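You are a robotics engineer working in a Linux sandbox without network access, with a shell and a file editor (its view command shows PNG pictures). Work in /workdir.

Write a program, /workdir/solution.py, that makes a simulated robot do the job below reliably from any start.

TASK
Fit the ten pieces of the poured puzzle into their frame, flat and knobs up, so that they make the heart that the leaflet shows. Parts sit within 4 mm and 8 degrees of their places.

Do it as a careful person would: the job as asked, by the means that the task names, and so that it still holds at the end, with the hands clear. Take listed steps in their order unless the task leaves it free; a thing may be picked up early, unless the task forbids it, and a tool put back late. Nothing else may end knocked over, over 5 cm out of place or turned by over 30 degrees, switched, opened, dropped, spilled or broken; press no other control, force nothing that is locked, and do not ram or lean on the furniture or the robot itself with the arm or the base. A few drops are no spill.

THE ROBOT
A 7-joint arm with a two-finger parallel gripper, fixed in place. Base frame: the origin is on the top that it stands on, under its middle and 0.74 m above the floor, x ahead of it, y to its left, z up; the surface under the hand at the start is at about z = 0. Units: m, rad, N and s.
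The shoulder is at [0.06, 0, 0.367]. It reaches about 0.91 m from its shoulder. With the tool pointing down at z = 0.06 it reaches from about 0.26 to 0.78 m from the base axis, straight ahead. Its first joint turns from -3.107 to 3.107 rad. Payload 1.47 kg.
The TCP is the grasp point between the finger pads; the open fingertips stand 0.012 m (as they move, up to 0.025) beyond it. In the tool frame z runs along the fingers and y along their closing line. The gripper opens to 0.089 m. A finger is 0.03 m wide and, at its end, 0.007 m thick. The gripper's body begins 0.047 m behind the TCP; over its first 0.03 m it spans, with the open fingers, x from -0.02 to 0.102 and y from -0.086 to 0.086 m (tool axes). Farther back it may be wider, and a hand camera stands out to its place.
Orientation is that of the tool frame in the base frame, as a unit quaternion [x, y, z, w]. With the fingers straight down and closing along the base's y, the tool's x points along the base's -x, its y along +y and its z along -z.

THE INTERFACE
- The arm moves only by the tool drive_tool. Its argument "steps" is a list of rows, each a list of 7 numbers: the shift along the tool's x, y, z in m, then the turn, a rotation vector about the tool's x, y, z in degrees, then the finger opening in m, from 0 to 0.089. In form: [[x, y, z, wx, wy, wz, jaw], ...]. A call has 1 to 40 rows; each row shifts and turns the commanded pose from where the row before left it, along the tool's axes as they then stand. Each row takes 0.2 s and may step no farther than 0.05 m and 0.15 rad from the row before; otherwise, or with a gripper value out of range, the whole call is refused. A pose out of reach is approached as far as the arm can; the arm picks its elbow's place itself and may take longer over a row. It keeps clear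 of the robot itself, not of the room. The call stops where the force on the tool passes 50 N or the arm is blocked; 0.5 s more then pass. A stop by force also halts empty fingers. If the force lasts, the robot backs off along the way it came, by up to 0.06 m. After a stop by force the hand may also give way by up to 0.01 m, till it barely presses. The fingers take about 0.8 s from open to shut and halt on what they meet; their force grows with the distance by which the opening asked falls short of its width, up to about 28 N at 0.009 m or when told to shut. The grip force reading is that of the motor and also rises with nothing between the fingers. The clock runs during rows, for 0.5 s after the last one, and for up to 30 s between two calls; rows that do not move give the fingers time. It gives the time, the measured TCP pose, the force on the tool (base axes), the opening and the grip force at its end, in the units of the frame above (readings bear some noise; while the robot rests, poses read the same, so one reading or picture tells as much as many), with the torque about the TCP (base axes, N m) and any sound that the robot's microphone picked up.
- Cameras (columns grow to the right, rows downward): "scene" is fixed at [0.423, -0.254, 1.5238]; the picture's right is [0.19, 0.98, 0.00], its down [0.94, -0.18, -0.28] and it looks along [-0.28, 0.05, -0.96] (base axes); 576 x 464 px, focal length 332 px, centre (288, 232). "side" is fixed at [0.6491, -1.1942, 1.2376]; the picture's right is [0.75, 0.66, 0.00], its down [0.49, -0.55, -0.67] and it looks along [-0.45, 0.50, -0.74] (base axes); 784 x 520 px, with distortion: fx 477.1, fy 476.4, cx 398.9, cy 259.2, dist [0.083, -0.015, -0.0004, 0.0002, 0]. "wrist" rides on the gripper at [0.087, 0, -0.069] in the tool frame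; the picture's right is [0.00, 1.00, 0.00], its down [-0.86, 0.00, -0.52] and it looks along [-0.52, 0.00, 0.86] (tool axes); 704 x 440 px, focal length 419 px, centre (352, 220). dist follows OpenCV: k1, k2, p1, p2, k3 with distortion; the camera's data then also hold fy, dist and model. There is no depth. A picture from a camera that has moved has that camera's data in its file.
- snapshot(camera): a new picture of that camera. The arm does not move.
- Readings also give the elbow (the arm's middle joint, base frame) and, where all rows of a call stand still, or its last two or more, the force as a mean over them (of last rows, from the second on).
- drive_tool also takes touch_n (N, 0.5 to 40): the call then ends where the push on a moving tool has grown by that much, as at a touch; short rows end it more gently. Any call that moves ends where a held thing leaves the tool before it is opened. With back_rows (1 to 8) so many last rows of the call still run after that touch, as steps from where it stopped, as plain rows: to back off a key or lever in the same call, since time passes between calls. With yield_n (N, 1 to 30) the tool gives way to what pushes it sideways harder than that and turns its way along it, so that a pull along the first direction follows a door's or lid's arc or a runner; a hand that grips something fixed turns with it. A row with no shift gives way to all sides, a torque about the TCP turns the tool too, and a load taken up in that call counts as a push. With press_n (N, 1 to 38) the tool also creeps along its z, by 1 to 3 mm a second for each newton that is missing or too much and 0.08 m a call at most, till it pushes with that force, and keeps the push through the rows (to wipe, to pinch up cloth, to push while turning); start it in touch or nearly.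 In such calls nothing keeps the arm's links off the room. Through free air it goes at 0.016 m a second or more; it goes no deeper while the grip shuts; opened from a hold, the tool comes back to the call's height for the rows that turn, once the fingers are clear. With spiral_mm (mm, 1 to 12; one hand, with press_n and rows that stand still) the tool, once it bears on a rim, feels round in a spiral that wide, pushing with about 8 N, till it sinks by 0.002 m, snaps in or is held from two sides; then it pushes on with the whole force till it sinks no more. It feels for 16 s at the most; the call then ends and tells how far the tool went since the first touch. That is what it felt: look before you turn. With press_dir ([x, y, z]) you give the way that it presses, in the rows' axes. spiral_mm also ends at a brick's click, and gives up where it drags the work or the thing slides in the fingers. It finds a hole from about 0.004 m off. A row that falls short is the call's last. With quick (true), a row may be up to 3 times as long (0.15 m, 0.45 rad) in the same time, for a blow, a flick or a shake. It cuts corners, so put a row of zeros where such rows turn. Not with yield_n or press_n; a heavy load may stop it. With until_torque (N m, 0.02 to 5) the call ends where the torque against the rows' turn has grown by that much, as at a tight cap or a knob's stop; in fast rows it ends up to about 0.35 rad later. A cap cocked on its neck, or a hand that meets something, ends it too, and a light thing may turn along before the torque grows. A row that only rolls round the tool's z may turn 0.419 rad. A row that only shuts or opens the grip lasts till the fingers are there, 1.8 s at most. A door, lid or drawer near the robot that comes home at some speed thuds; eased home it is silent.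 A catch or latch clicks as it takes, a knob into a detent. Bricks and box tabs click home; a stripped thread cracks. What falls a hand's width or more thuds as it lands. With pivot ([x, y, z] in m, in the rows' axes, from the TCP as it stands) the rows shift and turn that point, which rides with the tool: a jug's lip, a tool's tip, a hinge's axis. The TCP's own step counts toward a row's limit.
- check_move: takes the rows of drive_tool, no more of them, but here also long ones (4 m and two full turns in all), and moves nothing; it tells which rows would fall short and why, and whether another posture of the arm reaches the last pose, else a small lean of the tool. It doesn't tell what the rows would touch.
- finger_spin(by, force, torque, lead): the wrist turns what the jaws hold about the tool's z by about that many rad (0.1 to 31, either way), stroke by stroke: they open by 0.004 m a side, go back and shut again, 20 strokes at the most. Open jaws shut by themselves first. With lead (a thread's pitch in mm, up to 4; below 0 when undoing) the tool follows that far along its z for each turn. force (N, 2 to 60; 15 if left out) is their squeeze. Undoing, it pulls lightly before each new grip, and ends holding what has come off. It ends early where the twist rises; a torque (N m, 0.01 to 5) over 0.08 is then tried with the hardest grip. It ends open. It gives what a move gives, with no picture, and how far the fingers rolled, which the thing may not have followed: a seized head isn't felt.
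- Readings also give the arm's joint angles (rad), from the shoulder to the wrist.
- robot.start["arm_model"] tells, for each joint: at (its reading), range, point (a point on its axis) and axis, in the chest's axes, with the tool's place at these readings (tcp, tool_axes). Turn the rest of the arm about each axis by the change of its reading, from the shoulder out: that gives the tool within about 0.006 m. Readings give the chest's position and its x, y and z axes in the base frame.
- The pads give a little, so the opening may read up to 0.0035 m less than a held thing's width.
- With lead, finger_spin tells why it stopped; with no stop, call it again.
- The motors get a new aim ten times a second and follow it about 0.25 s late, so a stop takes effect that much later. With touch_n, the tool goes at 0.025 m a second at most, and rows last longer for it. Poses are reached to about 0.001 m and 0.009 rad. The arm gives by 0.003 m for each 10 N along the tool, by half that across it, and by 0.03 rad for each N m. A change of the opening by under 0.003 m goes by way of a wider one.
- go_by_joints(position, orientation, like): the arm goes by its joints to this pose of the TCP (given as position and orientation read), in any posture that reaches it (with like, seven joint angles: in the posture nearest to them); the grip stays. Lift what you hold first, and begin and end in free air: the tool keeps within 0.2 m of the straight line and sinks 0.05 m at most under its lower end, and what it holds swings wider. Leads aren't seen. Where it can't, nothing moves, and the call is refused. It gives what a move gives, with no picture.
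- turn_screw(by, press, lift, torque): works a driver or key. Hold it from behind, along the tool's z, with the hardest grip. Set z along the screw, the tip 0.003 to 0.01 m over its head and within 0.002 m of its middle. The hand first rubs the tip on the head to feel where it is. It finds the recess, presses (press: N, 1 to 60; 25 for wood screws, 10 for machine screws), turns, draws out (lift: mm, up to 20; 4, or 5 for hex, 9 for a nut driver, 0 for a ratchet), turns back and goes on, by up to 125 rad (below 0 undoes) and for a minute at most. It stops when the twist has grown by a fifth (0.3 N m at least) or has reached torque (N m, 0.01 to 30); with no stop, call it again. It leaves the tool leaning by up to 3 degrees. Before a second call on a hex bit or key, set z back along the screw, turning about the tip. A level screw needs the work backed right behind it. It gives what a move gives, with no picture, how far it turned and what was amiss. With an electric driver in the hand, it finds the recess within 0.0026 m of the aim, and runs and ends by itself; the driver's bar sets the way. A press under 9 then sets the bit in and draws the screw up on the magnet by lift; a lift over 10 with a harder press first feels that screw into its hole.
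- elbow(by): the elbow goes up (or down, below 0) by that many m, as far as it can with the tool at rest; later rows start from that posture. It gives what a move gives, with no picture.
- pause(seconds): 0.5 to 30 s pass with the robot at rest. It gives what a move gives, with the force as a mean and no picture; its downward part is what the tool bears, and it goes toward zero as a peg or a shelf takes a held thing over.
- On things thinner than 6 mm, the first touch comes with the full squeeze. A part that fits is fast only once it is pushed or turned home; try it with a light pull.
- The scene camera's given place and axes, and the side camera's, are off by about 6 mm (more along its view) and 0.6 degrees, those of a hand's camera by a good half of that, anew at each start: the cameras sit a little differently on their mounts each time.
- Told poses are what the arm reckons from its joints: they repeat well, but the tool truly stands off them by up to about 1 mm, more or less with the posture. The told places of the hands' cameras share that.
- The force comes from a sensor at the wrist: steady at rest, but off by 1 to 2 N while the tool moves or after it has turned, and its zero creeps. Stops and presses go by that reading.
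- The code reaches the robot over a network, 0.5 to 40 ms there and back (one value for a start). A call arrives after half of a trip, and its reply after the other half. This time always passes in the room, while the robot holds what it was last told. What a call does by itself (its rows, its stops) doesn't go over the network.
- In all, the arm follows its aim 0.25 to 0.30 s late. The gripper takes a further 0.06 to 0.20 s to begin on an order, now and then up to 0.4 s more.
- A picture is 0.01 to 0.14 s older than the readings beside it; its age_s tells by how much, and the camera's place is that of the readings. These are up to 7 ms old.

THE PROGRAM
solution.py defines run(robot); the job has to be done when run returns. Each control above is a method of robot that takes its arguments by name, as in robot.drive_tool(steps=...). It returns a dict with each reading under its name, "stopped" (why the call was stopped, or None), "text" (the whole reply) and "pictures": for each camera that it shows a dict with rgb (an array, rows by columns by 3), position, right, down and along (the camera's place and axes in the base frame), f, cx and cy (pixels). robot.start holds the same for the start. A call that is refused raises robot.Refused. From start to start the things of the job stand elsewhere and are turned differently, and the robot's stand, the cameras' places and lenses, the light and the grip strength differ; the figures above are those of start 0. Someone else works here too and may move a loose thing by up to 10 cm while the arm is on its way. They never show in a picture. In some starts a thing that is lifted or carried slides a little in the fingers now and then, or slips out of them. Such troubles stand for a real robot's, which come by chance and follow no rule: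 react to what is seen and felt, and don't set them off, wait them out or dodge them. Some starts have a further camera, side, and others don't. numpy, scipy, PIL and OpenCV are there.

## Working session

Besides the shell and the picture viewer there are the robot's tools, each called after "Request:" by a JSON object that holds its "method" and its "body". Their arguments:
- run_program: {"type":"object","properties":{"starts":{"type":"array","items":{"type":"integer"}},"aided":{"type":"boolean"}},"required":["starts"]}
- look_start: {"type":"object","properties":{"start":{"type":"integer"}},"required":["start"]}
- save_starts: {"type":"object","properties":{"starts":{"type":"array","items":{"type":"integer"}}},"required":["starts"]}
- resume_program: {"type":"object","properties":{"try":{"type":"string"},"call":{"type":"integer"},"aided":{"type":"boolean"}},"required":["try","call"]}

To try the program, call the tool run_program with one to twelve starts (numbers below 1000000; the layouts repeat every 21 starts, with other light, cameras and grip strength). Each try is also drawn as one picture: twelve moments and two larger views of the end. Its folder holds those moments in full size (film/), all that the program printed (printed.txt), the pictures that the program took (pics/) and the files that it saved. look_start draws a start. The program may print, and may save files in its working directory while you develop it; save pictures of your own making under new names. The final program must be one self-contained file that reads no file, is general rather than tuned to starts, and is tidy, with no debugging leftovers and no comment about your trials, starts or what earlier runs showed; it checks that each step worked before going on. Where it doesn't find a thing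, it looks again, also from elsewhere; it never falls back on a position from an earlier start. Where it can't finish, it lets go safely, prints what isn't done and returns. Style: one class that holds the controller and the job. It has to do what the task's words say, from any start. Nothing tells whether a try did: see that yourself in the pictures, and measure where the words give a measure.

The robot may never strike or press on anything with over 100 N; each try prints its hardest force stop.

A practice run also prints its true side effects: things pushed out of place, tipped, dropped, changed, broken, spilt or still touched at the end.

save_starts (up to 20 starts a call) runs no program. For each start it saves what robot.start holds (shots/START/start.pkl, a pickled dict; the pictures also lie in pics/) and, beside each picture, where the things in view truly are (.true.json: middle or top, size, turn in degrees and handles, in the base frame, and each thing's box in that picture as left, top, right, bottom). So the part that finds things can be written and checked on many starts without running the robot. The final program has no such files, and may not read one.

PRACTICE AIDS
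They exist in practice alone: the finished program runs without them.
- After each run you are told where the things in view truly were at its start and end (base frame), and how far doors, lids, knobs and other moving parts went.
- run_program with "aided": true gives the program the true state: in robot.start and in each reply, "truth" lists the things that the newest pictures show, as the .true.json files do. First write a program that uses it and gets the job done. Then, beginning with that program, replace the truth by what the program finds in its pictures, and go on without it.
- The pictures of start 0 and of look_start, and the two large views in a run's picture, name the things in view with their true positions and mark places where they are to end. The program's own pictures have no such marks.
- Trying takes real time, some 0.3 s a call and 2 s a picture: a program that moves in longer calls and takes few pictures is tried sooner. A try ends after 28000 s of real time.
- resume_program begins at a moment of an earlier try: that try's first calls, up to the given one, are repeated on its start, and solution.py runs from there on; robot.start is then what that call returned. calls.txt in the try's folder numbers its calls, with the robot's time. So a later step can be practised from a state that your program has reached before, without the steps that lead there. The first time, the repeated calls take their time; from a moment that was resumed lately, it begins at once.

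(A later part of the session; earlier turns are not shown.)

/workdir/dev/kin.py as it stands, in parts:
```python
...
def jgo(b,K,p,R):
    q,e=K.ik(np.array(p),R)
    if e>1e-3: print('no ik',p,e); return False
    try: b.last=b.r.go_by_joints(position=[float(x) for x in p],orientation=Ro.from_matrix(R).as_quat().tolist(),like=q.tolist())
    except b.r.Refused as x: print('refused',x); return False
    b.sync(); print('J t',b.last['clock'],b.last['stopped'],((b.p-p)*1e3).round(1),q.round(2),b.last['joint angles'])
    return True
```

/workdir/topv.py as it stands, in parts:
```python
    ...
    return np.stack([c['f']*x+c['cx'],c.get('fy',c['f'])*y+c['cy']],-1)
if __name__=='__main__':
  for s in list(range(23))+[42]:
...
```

Request:
{"method": "run_program", "body": {"starts": [13], "aided": true}}

```text
start 13: the program ran to its end; ended at 397 s after 269 calls; force stops 0; side effects: none; picture: runs/005_start13/film.png
truly, at the start (base frame, m): puzzle frame middle [0.435, 0.009, 0.013], turned 51.0 degrees; puzzle piece middle [0.772, -0.119, 0.012], turned -127.0 degrees; puzzle piece middle [0.559, -0.356, 0.012], turned -140.0 degrees; puzzle piece middle [0.241, -0.058, 0.012], turned 47.0 degrees; puzzle piece middle [0.331, 0.178, 0.012], turned -145.0 degrees; puzzle piece middle [0.26, 0.126, 0.012], turned -145.0 degrees; puzzle piece middle [0.276, 0.326, 0.012], turned -29.0 degrees; puzzle piece middle [0.64, -0.136, 0.012], turned -46.0 degrees; puzzle piece middle [0.447, -0.296, 0.012], turned -29.0 degrees; puzzle piece middle [0.219, 0.257, 0.012], turned 93.0 degrees; puzzle piece middle [0.669, -0.235, 0.012], turned 113.0 degrees; puzzle leaflet middle [0.643, 0.195, 0.133], turned -44.0 degrees
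truly, at the end (base frame, m): puzzle frame middle [0.435, 0.009, 0.013], turned 51.0 degrees; puzzle piece middle [0.772, -0.119, 0.012], turned -127.0 degrees; puzzle piece middle [0.559, -0.356, 0.012], turned -140.0 degrees; puzzle piece middle [0.241, -0.058, 0.012], turned 47.0 degrees; puzzle piece middle [0.331, 0.178, 0.012], turned -145.0 degrees; puzzle piece middle [0.26, 0.126, 0.012], turned -145.0 degrees; puzzle piece middle [0.276, 0.326, 0.012], turned -29.0 degrees; puzzle piece middle [0.64, -0.136, 0.012], turned -46.0 degrees; puzzle piece middle [0.447, -0.296, 0.012], turned -29.0 degrees; puzzle piece middle [0.219, 0.257, 0.012], turned 93.0 degrees; puzzle piece middle [0.669, -0.235, 0.012], turned 113.0 degrees; bare plywood heart middle [0.817, -0.308, 0.035], turned -37.0 degrees; board rest middle [0.82, -0.304, 0.016], turned -45.0 degrees; dabbing brush middle [0.701, -0.409, 0.028], turned -45.0 degrees; brush holder middle [0.724, -0.414, 0.02], turned -45.0 degrees; upright stir stick middle [0.783, -0.446, 0.069], turned -45.0 degrees
.002, 1.072, -1.6]
t 339.1 err mm [ 0.1 -0.3 -0.8] deg [-0.08  0.14  0.16] [1.0, 0.094, 0.017, 2.838, 0.0, 0.211, -1.6]
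t 341.8 err mm [0.1 0.8 0.3] deg [-0.06 -0.22 -0.  ] [0.99, -0.564, 0.028, 2.634, 0.016, 1.066, -1.613]
J t 346.1 None [-0.   0.3 -0.3] [ 1.01 -0.56  0.    2.63 -0.    1.07  1.6 ] [0.969, -0.562, 0.044, 2.634, 0.023, 1.07, 1.58]
t 347.7 err mm [-1.3 -0.8  0.6] deg [-0.01  0.36  0.06] [0.92, 0.087, 0.089, 2.841, -0.01, 0.216, 1.602]
t 350.3 err mm [ 0.   1.  -0.6] deg [-0.07 -0.22 -0.  ] [0.944, -0.565, 0.065, 2.635, 0.044, 1.068, 1.562]
J t 356.1 None [-0.  -0.1 -0.2] [ 1.02 -0.57  0.    2.63 -0.    1.07 -2.9 ] [1.031, -0.564, -0.014, 2.634, -0.009, 1.073, -2.896]
t 357.7 err mm [ 0.6 -0.  -0.3] deg [-0.19  0.17 -0.36] [1.035, 0.091, -0.016, 2.84, 0.012, 0.215, -2.906]
t 360.1 err mm [-0.7  0.1  0.1] deg [ 0.04 -0.11 -0.  ] [1.026, -0.489, -0.009, 2.735, -0.007, 0.89, -2.887]
J t 364.1 None [ 0.6 -0.4  0.2] [-0.37  0.32  0.    2.07  0.    0.25 -0.  ] [-0.36, 0.321, -0.009, 2.07, -0.003, 0.25, 0.005]
t 365.7 err mm [-0.4  1.   0.1] deg [ 0.25 -0.15 -0.01] [-0.375, 0.728, 0.009, 2.042, 0.012, -0.129, -0.012]
t 368.1 err mm [ 0.   0.3 -0.7] deg [-0.11  0.02 -0.03] [-0.365, 0.319, -0.002, 2.077, 0.012, 0.244, -0.009]
J t 369.7 None [-0.4 -0.3 -0.4] [-0.37  0.59  0.    1.47 -0.    0.98 -0.  ] [-0.365, 0.593, -0.007, 1.47, 0.009, 0.981, -0.005]
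t 371.3 err mm [ 0.3 -0.7 -0.3] deg [-0.33 -0.04 -0.14] [-0.356, 0.846, -0.014, 1.539, 0.009, 0.653, -0.002]
t 373.9 err mm [0.4 0.2 0.5] deg [-0.14 -0.09  0.11] [-0.349, 0.592, -0.023, 1.47, 0.009, 0.977, -0.003]
J t 376.4 None [ 0.1 -0.1  0.2] [-0.37  0.71  0.    1.25 -0.    1.18 -1.6 ] [-0.38, 0.705, 0.019, 1.257, -0.01, 1.176, -1.592]
t 378.0 err mm [-0.3 -0.4  0.1] deg [0.   0.   0.21] [-0.384, 0.93, 0.024, 1.351, -0.026, 0.86, -1.59]
t 380.4 err mm [-0.4  0.6 -1.1] deg [-0.27  0.37 -0.  ] [-0.387, 0.709, 0.035, 1.255, -0.03, 1.182, -1.587]
J t 384.8 None [-0.1  0.1  0.1] [-0.37  0.71  0.    1.25 -0.    1.18  1.6 ] [-0.367, 0.709, -0.007, 1.25, 0.005, 1.183, 1.597]
t 386.4 err mm [ 0.8 -0.7 -0.2] deg [0.03 0.16 0.09] [-0.377, 0.937, 0.009, 1.339, -0.009, 0.867, 1.6]
t 389.0 err mm [-0.5  0.3 -0.3] deg [-0.1  -0.06 -0.  ] [-0.363, 0.709, -0.01, 1.253, 0.009, 1.18, 1.593]
J t 394.8 None [ 0.3 -0.2 -0.3] [-0.37  0.7   0.    1.26 -0.    1.18 -2.9 ] [-0.41, 0.705, 0.063, 1.26, -0.04, 1.176, -2.88]
t 396.3 err mm [-0.8 -0.5 -0.2] deg [-0.07  0.14 -0.08] [-0.391, 0.929, 0.031, 1.356, -0.033, 0.86, -2.882]
```

```bash
cd /workdir; ls runs/005_start13/*.pkl | xargs -n1 basename | tr '\n' ' '; grep -v "^t \|^J t" runs/005_start13/printed.txt | cut -c1-200; cat > dev/mont.py <<'E'
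import sys,pickle,cv2,numpy as np,glob
def load(f):
    if f.endswith('.pkl'): return pickle.load(open(f,'rb'))['pic']['rgb'][...,::-1].copy()
    return cv2.imread(f)
def mont(ims,cols,out,w=None):
    if w: ims=[cv2.resize(i,(w,int(w*ims[0].shape[0]/ims[0].shape[1])),interpolation=cv2.INTER_AREA) for i in ims]
    ims=list(ims)
    while len(ims)%cols: ims.append(np.zeros_like(ims[0]))
    cv2.imwrite(out,np.vstack([np.hstack(ims[i:i+cols]) for i in range(0,len(ims),cols)]))
if __name__=='__main__':
    out,cols,w=sys.argv[1],int(sys.argv[2]),int(sys.argv[3])
    ims=[]
    for f in sys.argv[4:]:
        i=load(f); cv2.putText(i,f.split('/')[-1][:-4],(5,25),0,0.9,(0,0,255),2); ims.append(i)
    mont(ims,cols,out,w)
E
python3 - <<'E'
import sys; sys.path.insert(0,'dev')
from mont import *
mont([load(f)[::-1,::-1] for f in sorted(glob.glob('runs/005_start13/*leaf.pkl'))],2,'v/a.png')
E
```

```text
000_frame.pkl 001_frame.pkl 002_frame.pkl 003_frame.pkl 004_frame.pkl 005_frame.pkl 006_frame.pkl 007_leaf.pkl 008_leaf.pkl 009_leaf.pkl 010_leaf.pkl 011_leaf.pkl 012_leaf.pkl 013_p0.pkl 014_p1.pkl 015_p1.pkl 016_p1.pkl 017_p1.pkl 018_p1.pkl 019_p3.pkl 020_p3.pkl 021_p3.pkl 022_p3.pkl 023_p3.pkl 024_p4.pkl 025_p4.pkl 026_p4.pkl 027_p4.pkl 028_p5.pkl 029_p5.pkl 030_p5.pkl 031_p5.pkl 032_p5.pkl 033_p6.pkl 034_p6.pkl 035_p6.pkl 036_p6.pkl 037_p6.pkl 038_p7.pkl 039_p7.pkl 040_p7.pkl 041_p7.pkl 042_p7.pkl 043_p8.pkl 044_p8.pkl 045_p8.pkl 046_p8.pkl 047_p8.pkl 048_p9.pkl 049_p9.pkl 050_p9.pkl 051_p9.pkl 052_p9.pkl no ik [ 0.77181126 -0.11995656  0.25      ] 0.012241536831457565
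no ik [ 0.77110472 -0.11861386  0.25      ] 0.010628616550143572
no ik
no ik
no ik
no ik
no ik
no ik
```

View /workdir/v/a.png

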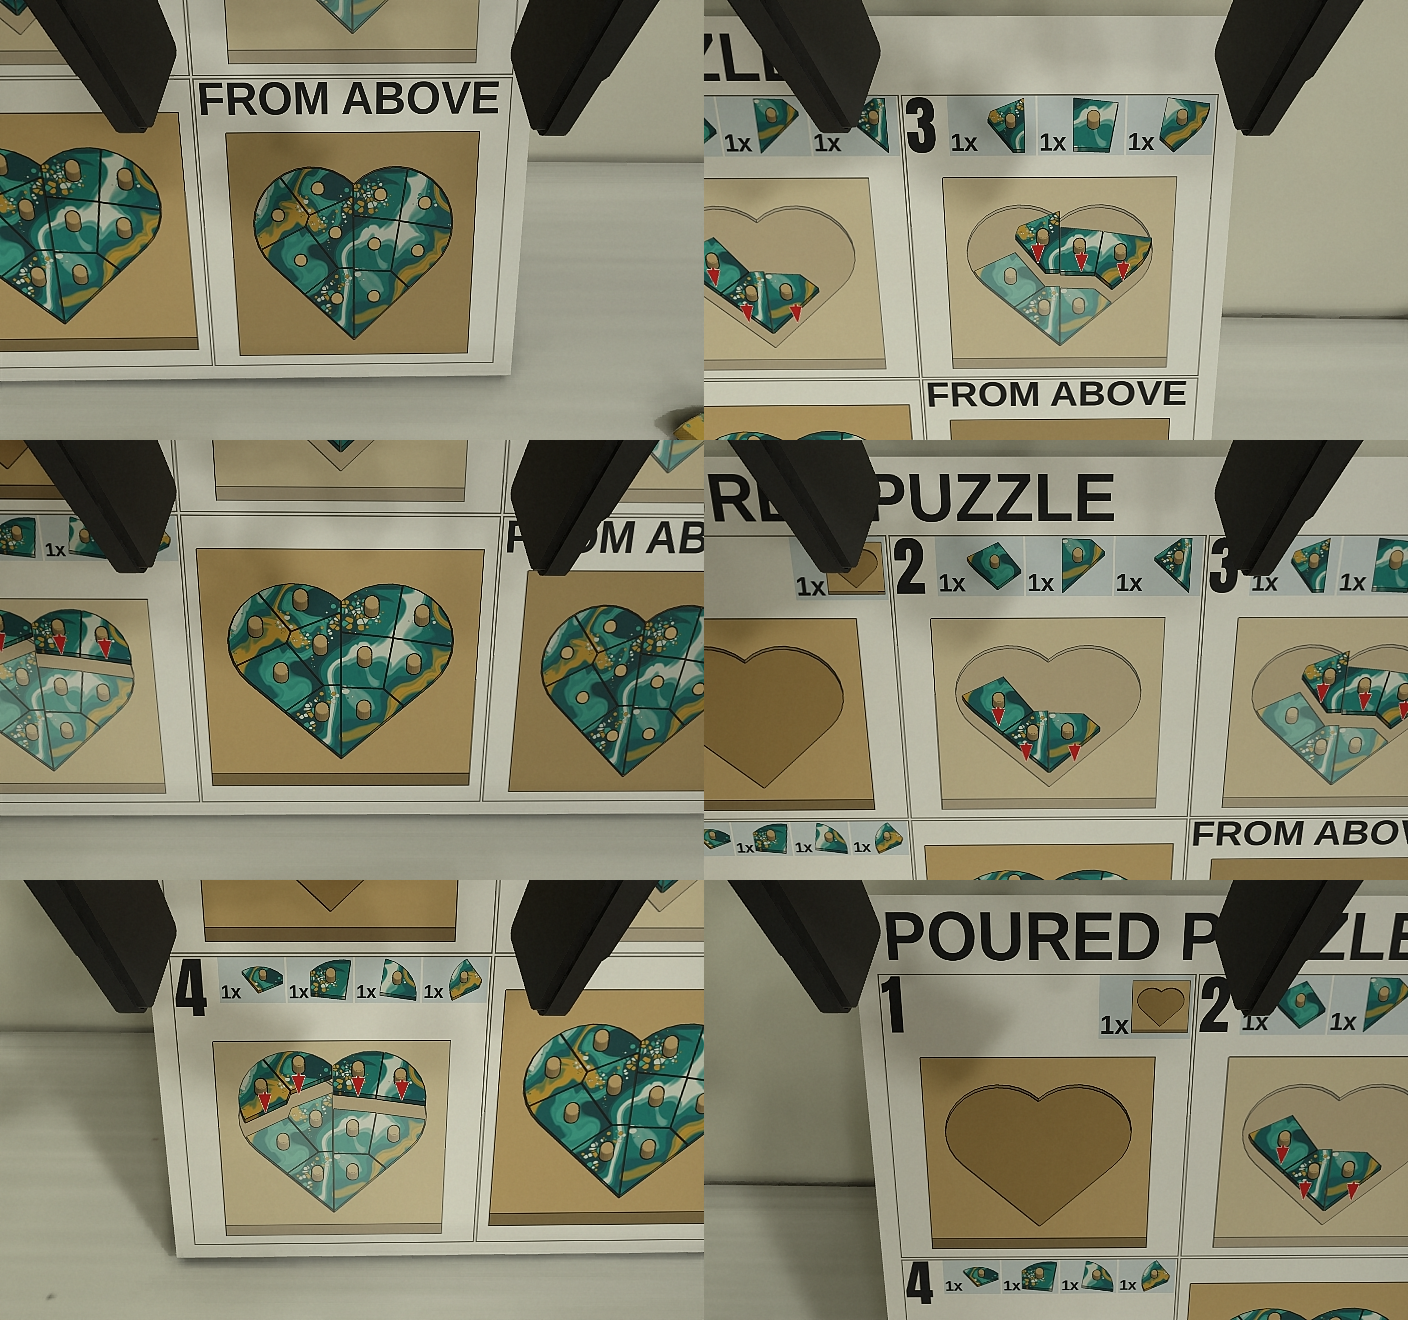

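```bash
cd /workdir; python3 - <<'E'
import sys; sys.path.insert(0,'dev')
from mont import *
im=load('runs/005_start13/007_leaf.pkl')[::-1,::-1].copy()
src=np.float32([[225,132.5],[480.5,131.5],[467.5,353],[240,355]])
g=cv2.cvtColor(im,cv2.COLOR_BGR2GRAY)
k=4
dst=np.float32([[0,0],[220,0],[220,210],[0,210]])*k+20
H=cv2.getPerspectiveTransform(src,dst)
cv2.imwrite('v/above.png',cv2.warpPerspective(im,H,(220*k+40,210*k+40),flags=cv2.INTER_CUBIC))
ims=[load(f)[100:330,232:472] for f in sorted(glob.glob('runs/005_start13/*_p?.pkl'))]
mont(ims,8,'v/a.png')
E
python3 dev/mont.py v/b.png 2 704 runs/005_start13/00[0146]_frame.pkl
```

```text
(no output)
```

View /workdir/v/above.png

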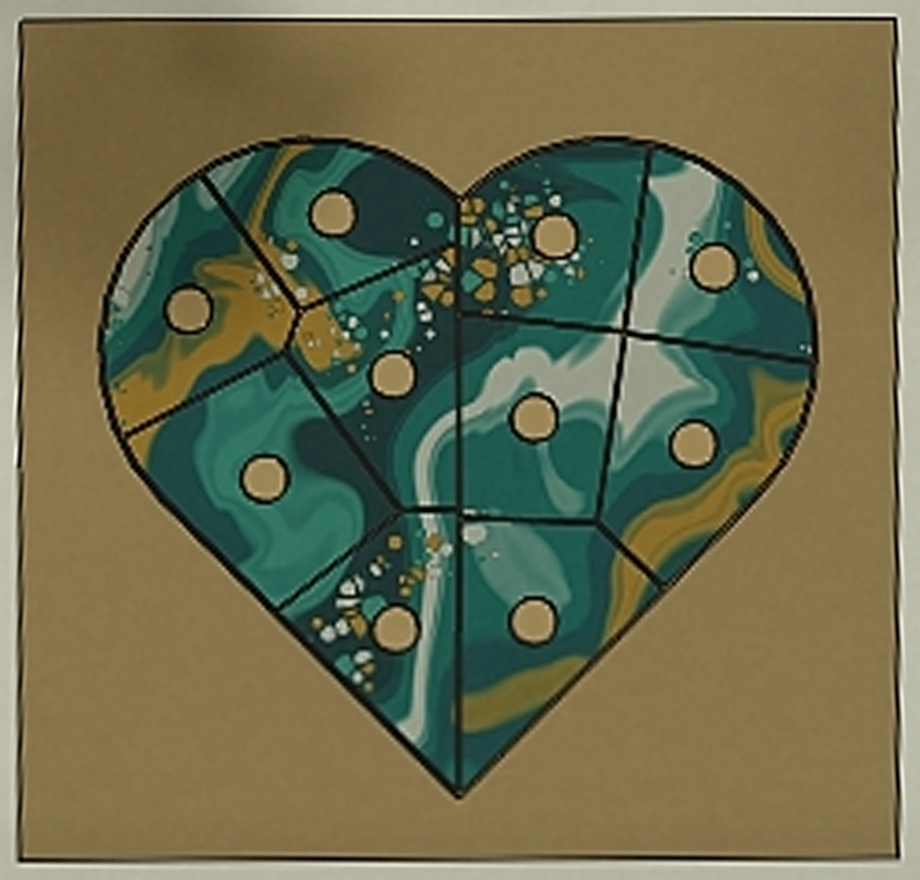

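View /workdir/v/a.png

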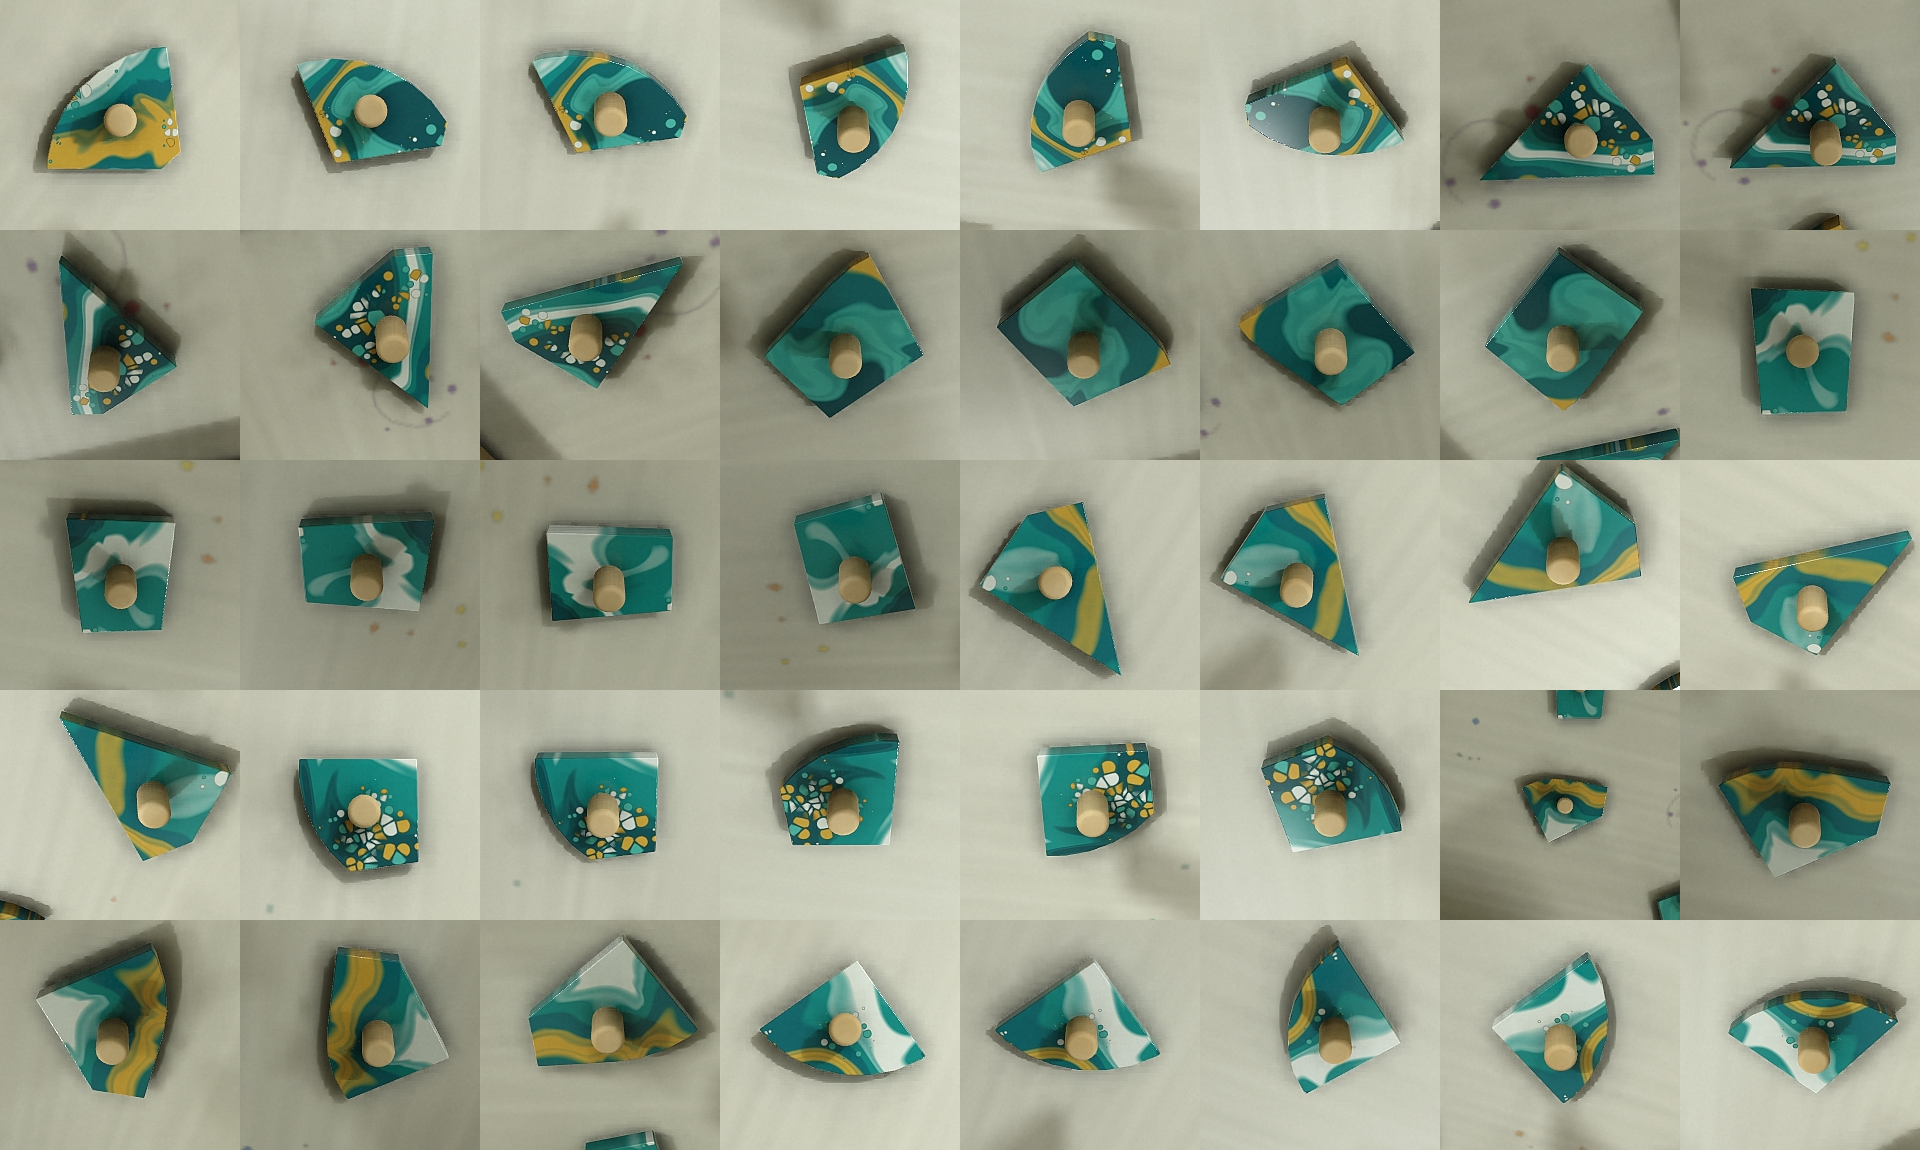

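View /workdir/v/b.png

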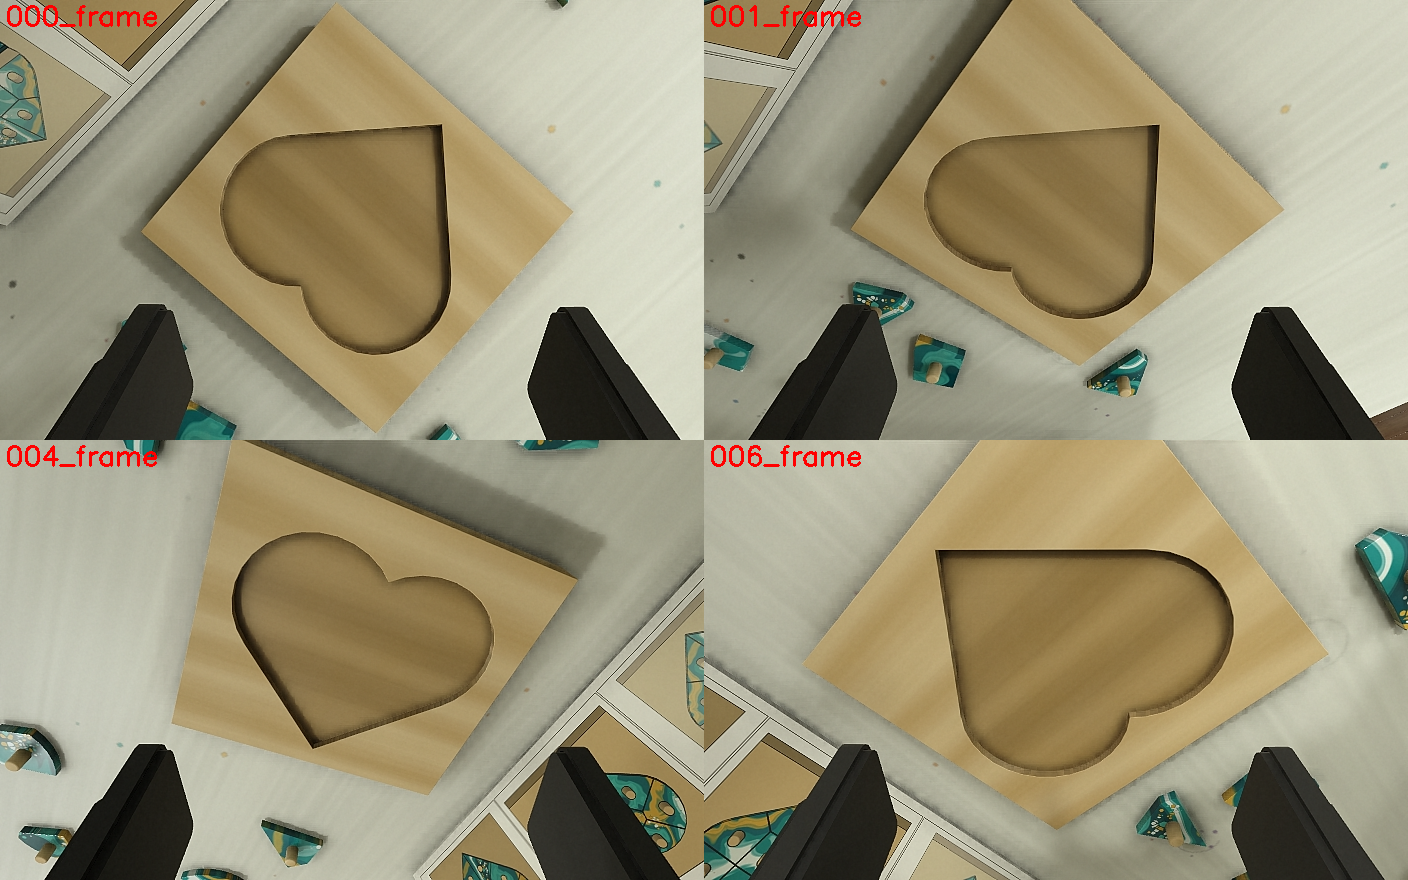

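```bash
cd /workdir; grep -n "err mm" runs/005_start13/printed.txt | awk '{ if ($0 ~ /[0-9][0-9]\.[0-9 ]*\] deg/ ) print }' | head -3; cat > dev/ba.py <<'E'
import numpy as np,cv2,pickle,glob
from scipy.spatial.transform import Rotation as Ro
from scipy.optimize import least_squares
from scipy.ndimage import map_coordinates,gaussian_filter1d
np.set_printoptions(precision=3,suppress=True,linewidth=160)
def Rz(a): return Ro.from_rotvec([0,0,a]).as_matrix()
class V:
    def __init__(s,f):
        s.d=d=pickle.load(open(f,'rb'));p=d['pic'];s.name=f
        s.rgb=p['rgb'];s.im=s.rgb.astype(np.float32)
        s.R=Ro.from_matrix(np.array([p['right'],p['down'],p['along']]).T).as_matrix();s.p=np.array(p['position'])*1e3;s.f=p['f']
    def cam(s,he,dv=np.zeros(6)):
        R=Ro.from_rotvec(dv[3:]*1e-3).as_matrix()@s.R@Ro.from_rotvec(he[3:6]*1e-3).as_matrix(); return R,s.p+s.R@he[:3]+dv[:3]
    def proj(s,P,he,dv=np.zeros(6)):
        R,p=s.cam(he,dv);X=(P-p)@R;x=X[:,:2]/X[:,2:]
        x=x*(1+he[7]*1e-2*(x**2).sum(1,keepdims=True))
        return x*(s.f+he[6])+[351.5,219.5]
    def edges(s,uv,uv2,rng):
        t=uv2-uv;t/=np.linalg.norm(t,axis=1,keepdims=True);n=np.c_[t[:,1],-t[:,0]]
        o=np.arange(-rng-2,rng+2.01,.25);pr=0
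        for k in(-1,0,1):
            q=(uv[:,None]+n[:,None]*o[None,:,None]+k*t[:,None]).astype(np.float32)
            pr=pr+cv2.remap(s.im,q[...,0],q[...,1],cv2.INTER_CUBIC)/3
        g=np.linalg.norm(gaussian_filter1d(pr,2.5,axis=1,order=1),axis=2)*4
        pk=(g[:,1:-1]>g[:,:-2])&(g[:,1:-1]>=g[:,2:])&(np.abs(o[1:-1])<=rng)
        sc=pk*g[:,1:-1]*np.exp(-.5*(o[1:-1]/rng)**2);i=sc.argmax(1)+1;r=np.arange(len(i))
        a,b,c=g[r,i-1],g[r,i],g[r,i+1];off=o[i]+.125*(a-c)/(a-2*b+c-1e-9)
        ok=(sc.max(1)>4)&(uv[:,0]>rng+3)&(uv[:,0]<700-rng)&(uv[:,1]>rng+3)&(uv[:,1]<436-rng)&~((uv[:,1]>295)&(np.abs(uv[:,0]-358)>150))
        return uv+n*off[:,None],n,ok
def heart(a,y0,g,step=2.):
    s=np.sqrt(.5);out=[]
    t=np.arange(3,105,step)/105*a
    out.append(np.c_[t*s+g*s,y0+t*s-g*s])
    th=np.arange(0,np.pi-.05,step/52.5)-np.pi/4
    out.append(np.c_[a*s/2+(a/2+g)*np.cos(th),y0+1.5*a*s+(a/2+g)*np.sin(th)])
    P=np.vstack(out);T=np.gradient(P,axis=0);T/=np.linalg.norm(T,axis=1,keepdims=True)
    return np.vstack([P,P[::-1]*[-1,1]]),np.vstack([T,T[::-1]*[1,-1]])
def poly(Vs,step=2,m=2,ns=None):
    P=[];T=[];I=[]
    for k,(a,b) in enumerate(zip(Vs,np.roll(Vs,-1,0))):
        L=np.linalg.norm(b-a);t=np.arange(m,L-m+1e-6,step)
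        P.append(a+(b-a)/L*t[:,None]);T.append(np.tile((b-a)/L,(len(t),1)));I+=[k]*len(t)
    return np.vstack(P),np.vstack(T),np.array(I)
def W(P,pose,z):
    return np.c_[P,np.broadcast_to(z,len(P))]@Rz(pose[2]).T+[pose[0],pose[1],0]
E
cat > t.py <<'E'
exec(open('dev/ba.py').read())
vs=[V(f) for f in sorted(glob.glob('runs/005_start13/*.pkl'))]
M=[];
for v in vs:
    Rt=Ro.from_quat(v.d['orientation']).as_matrix(); M.append(np.r_[Rt.T@(v.p-np.array(v.d['position'])*1e3),(Rt.T@v.R).ravel()])
print(np.mean(M,0).round(4).tolist(),np.std(M,0))
vs=vs[:7]
RP,RT,_=poly(np.array([[-110,-105],[110,-105],[110,105],[-110,105.]]),4)
def model(x):
    P,T=heart(105,x[11],x[12]);P=np.vstack([P,RP]);T=np.vstack([T,RT])
    return W(P,x[8:11],26),W(P+T*.1,x[8:11],26)
x=np.r_[np.zeros(8),435,9,np.radians(51),-88.5,0.5,np.zeros(6*len(vs))]
sig=np.r_[3,3,3,6,6,6,2,1,1e3,1e3,1e3,10,10,np.tile([.3,.3,.3,1,1,1],len(vs))];x0=x.copy()
for rng in(12,8,4,2,1.5,1.5):
    P,P2=model(x);ms=[v.edges(v.proj(P,x,x[13+6*i:19+6*i]),v.proj(P2,x,x[13+6*i:19+6*i]),rng) for i,v in enumerate(vs)]
    def res(x,full=False):
        P,_=model(x);r=[((v.proj(P,x,x[13+6*i:19+6*i])-m[0])*m[1]).sum(1)*m[2] for i,(v,m) in enumerate(zip(vs,ms))]
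        if full: return r
        r=np.concatenate(r);c=rng/5
        return np.r_[np.sign(r)*c*np.sqrt(np.log1p((r/c)**2))/.5,(x-x0)/sig]
    x=least_squares(res,x,x_scale='jac').x
    print(rng,x[:13],np.degrees(x[10]),[round(float(np.median(np.abs(r[r!=0]))),2) for r in res(x,True)])
print(x[13:].reshape(-1,6))
np.save('dev/he13.npy',x)
im=np.full((700,1400,3),255,np.uint8)
for i,r in enumerate(res(x,True)):
    cv2.line(im,(0,50+100*i),(1400,50+100*i),(200,200,200))
    for j,e in enumerate(r):
        if e: cv2.circle(im,(int(j*2.85),int(50+100*i+e*50)),1,(0,0,0),-1)
cv2.imwrite('v/a.png',im)
E
python3 t.py
```

```text
144:t 326.6 err mm [  0.3   0.7 161.8] deg [-0.34  0.2   0.16] [1.888, -2.014, -1.162, 3.159, -1.534, 1.67, 0.785]
[86.6827, -0.0356, -68.9618, 0.0003, -0.8559, -0.5171, 1.0, 0.0002, 0.0002, -0.0, -0.5171, 0.8559] [0.466 0.473 0.174 0.001 0.    0.001 0.    0.001 0.001 0.001 0.001 0.   ]
12 [ -1.274   0.464   8.336   1.895  -7.116   3.083  -0.789  -0.687 434.838   8.171   0.878 -89.158   0.533] 50.304056526669264 [0.14, 0.13, 0.15, 0.22, 0.11, 0.17, 0.13]
8 [ -1.249   0.464   8.574   1.993  -7.261   2.861  -1.213  -0.554 434.872   8.189   0.878 -89.105   0.585] 50.292976371291005 [0.11, 0.11, 0.13, 0.14, 0.09, 0.15, 0.11]
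4 [ -1.346   0.443   8.699   1.919  -6.939   2.159  -1.39   -0.544 434.877   8.219   0.878 -89.096   0.598] 50.334332339850235 [0.1, 0.11, 0.13, 0.11, 0.09, 0.13, 0.1]
2 [ -1.389   0.384   8.656   1.701  -6.78    1.773  -1.349  -0.46  434.878   8.247   0.879 -89.099   0.606] 50.358344463499826 [0.09, 0.1, 0.13, 0.11, 0.09, 0.11, 0.1]
1.5 [ -1.385   0.349   8.597   1.572  -6.787   1.714  -1.245  -0.448 434.876   8.256   0.879 -89.1     0.607] 50.36172489434437 [0.1, 0.09, 0.13, 0.11, 0.09, 0.1, 0.1]
1.5 [ -1.388   0.349   8.603   1.57   -6.776   1.691  -1.251  -0.449 434.876   8.257   0.879 -89.1     0.606] 50.36325466279611 [0.1, 0.09, 0.12, 0.1, 0.08, 0.1, 0.1]
[[ 0.143  0.268  0.439  0.284 -0.261 -0.082]
 [-0.099 -0.085 -0.172 -0.68  -0.68   0.123]
 [ 0.061 -0.072  0.072 -0.808 -0.569 -0.475]
 [-0.016 -0.21  -0.341 -1.314  0.46   0.119]
 [ 0.05   0.156  0.243  1.061  0.112  0.017]
 [-0.044  0.255 -0.329  0.225 -0.302  0.64 ]
 [-0.094 -0.312 -0.035  0.433 -0.511  0.242]]
```

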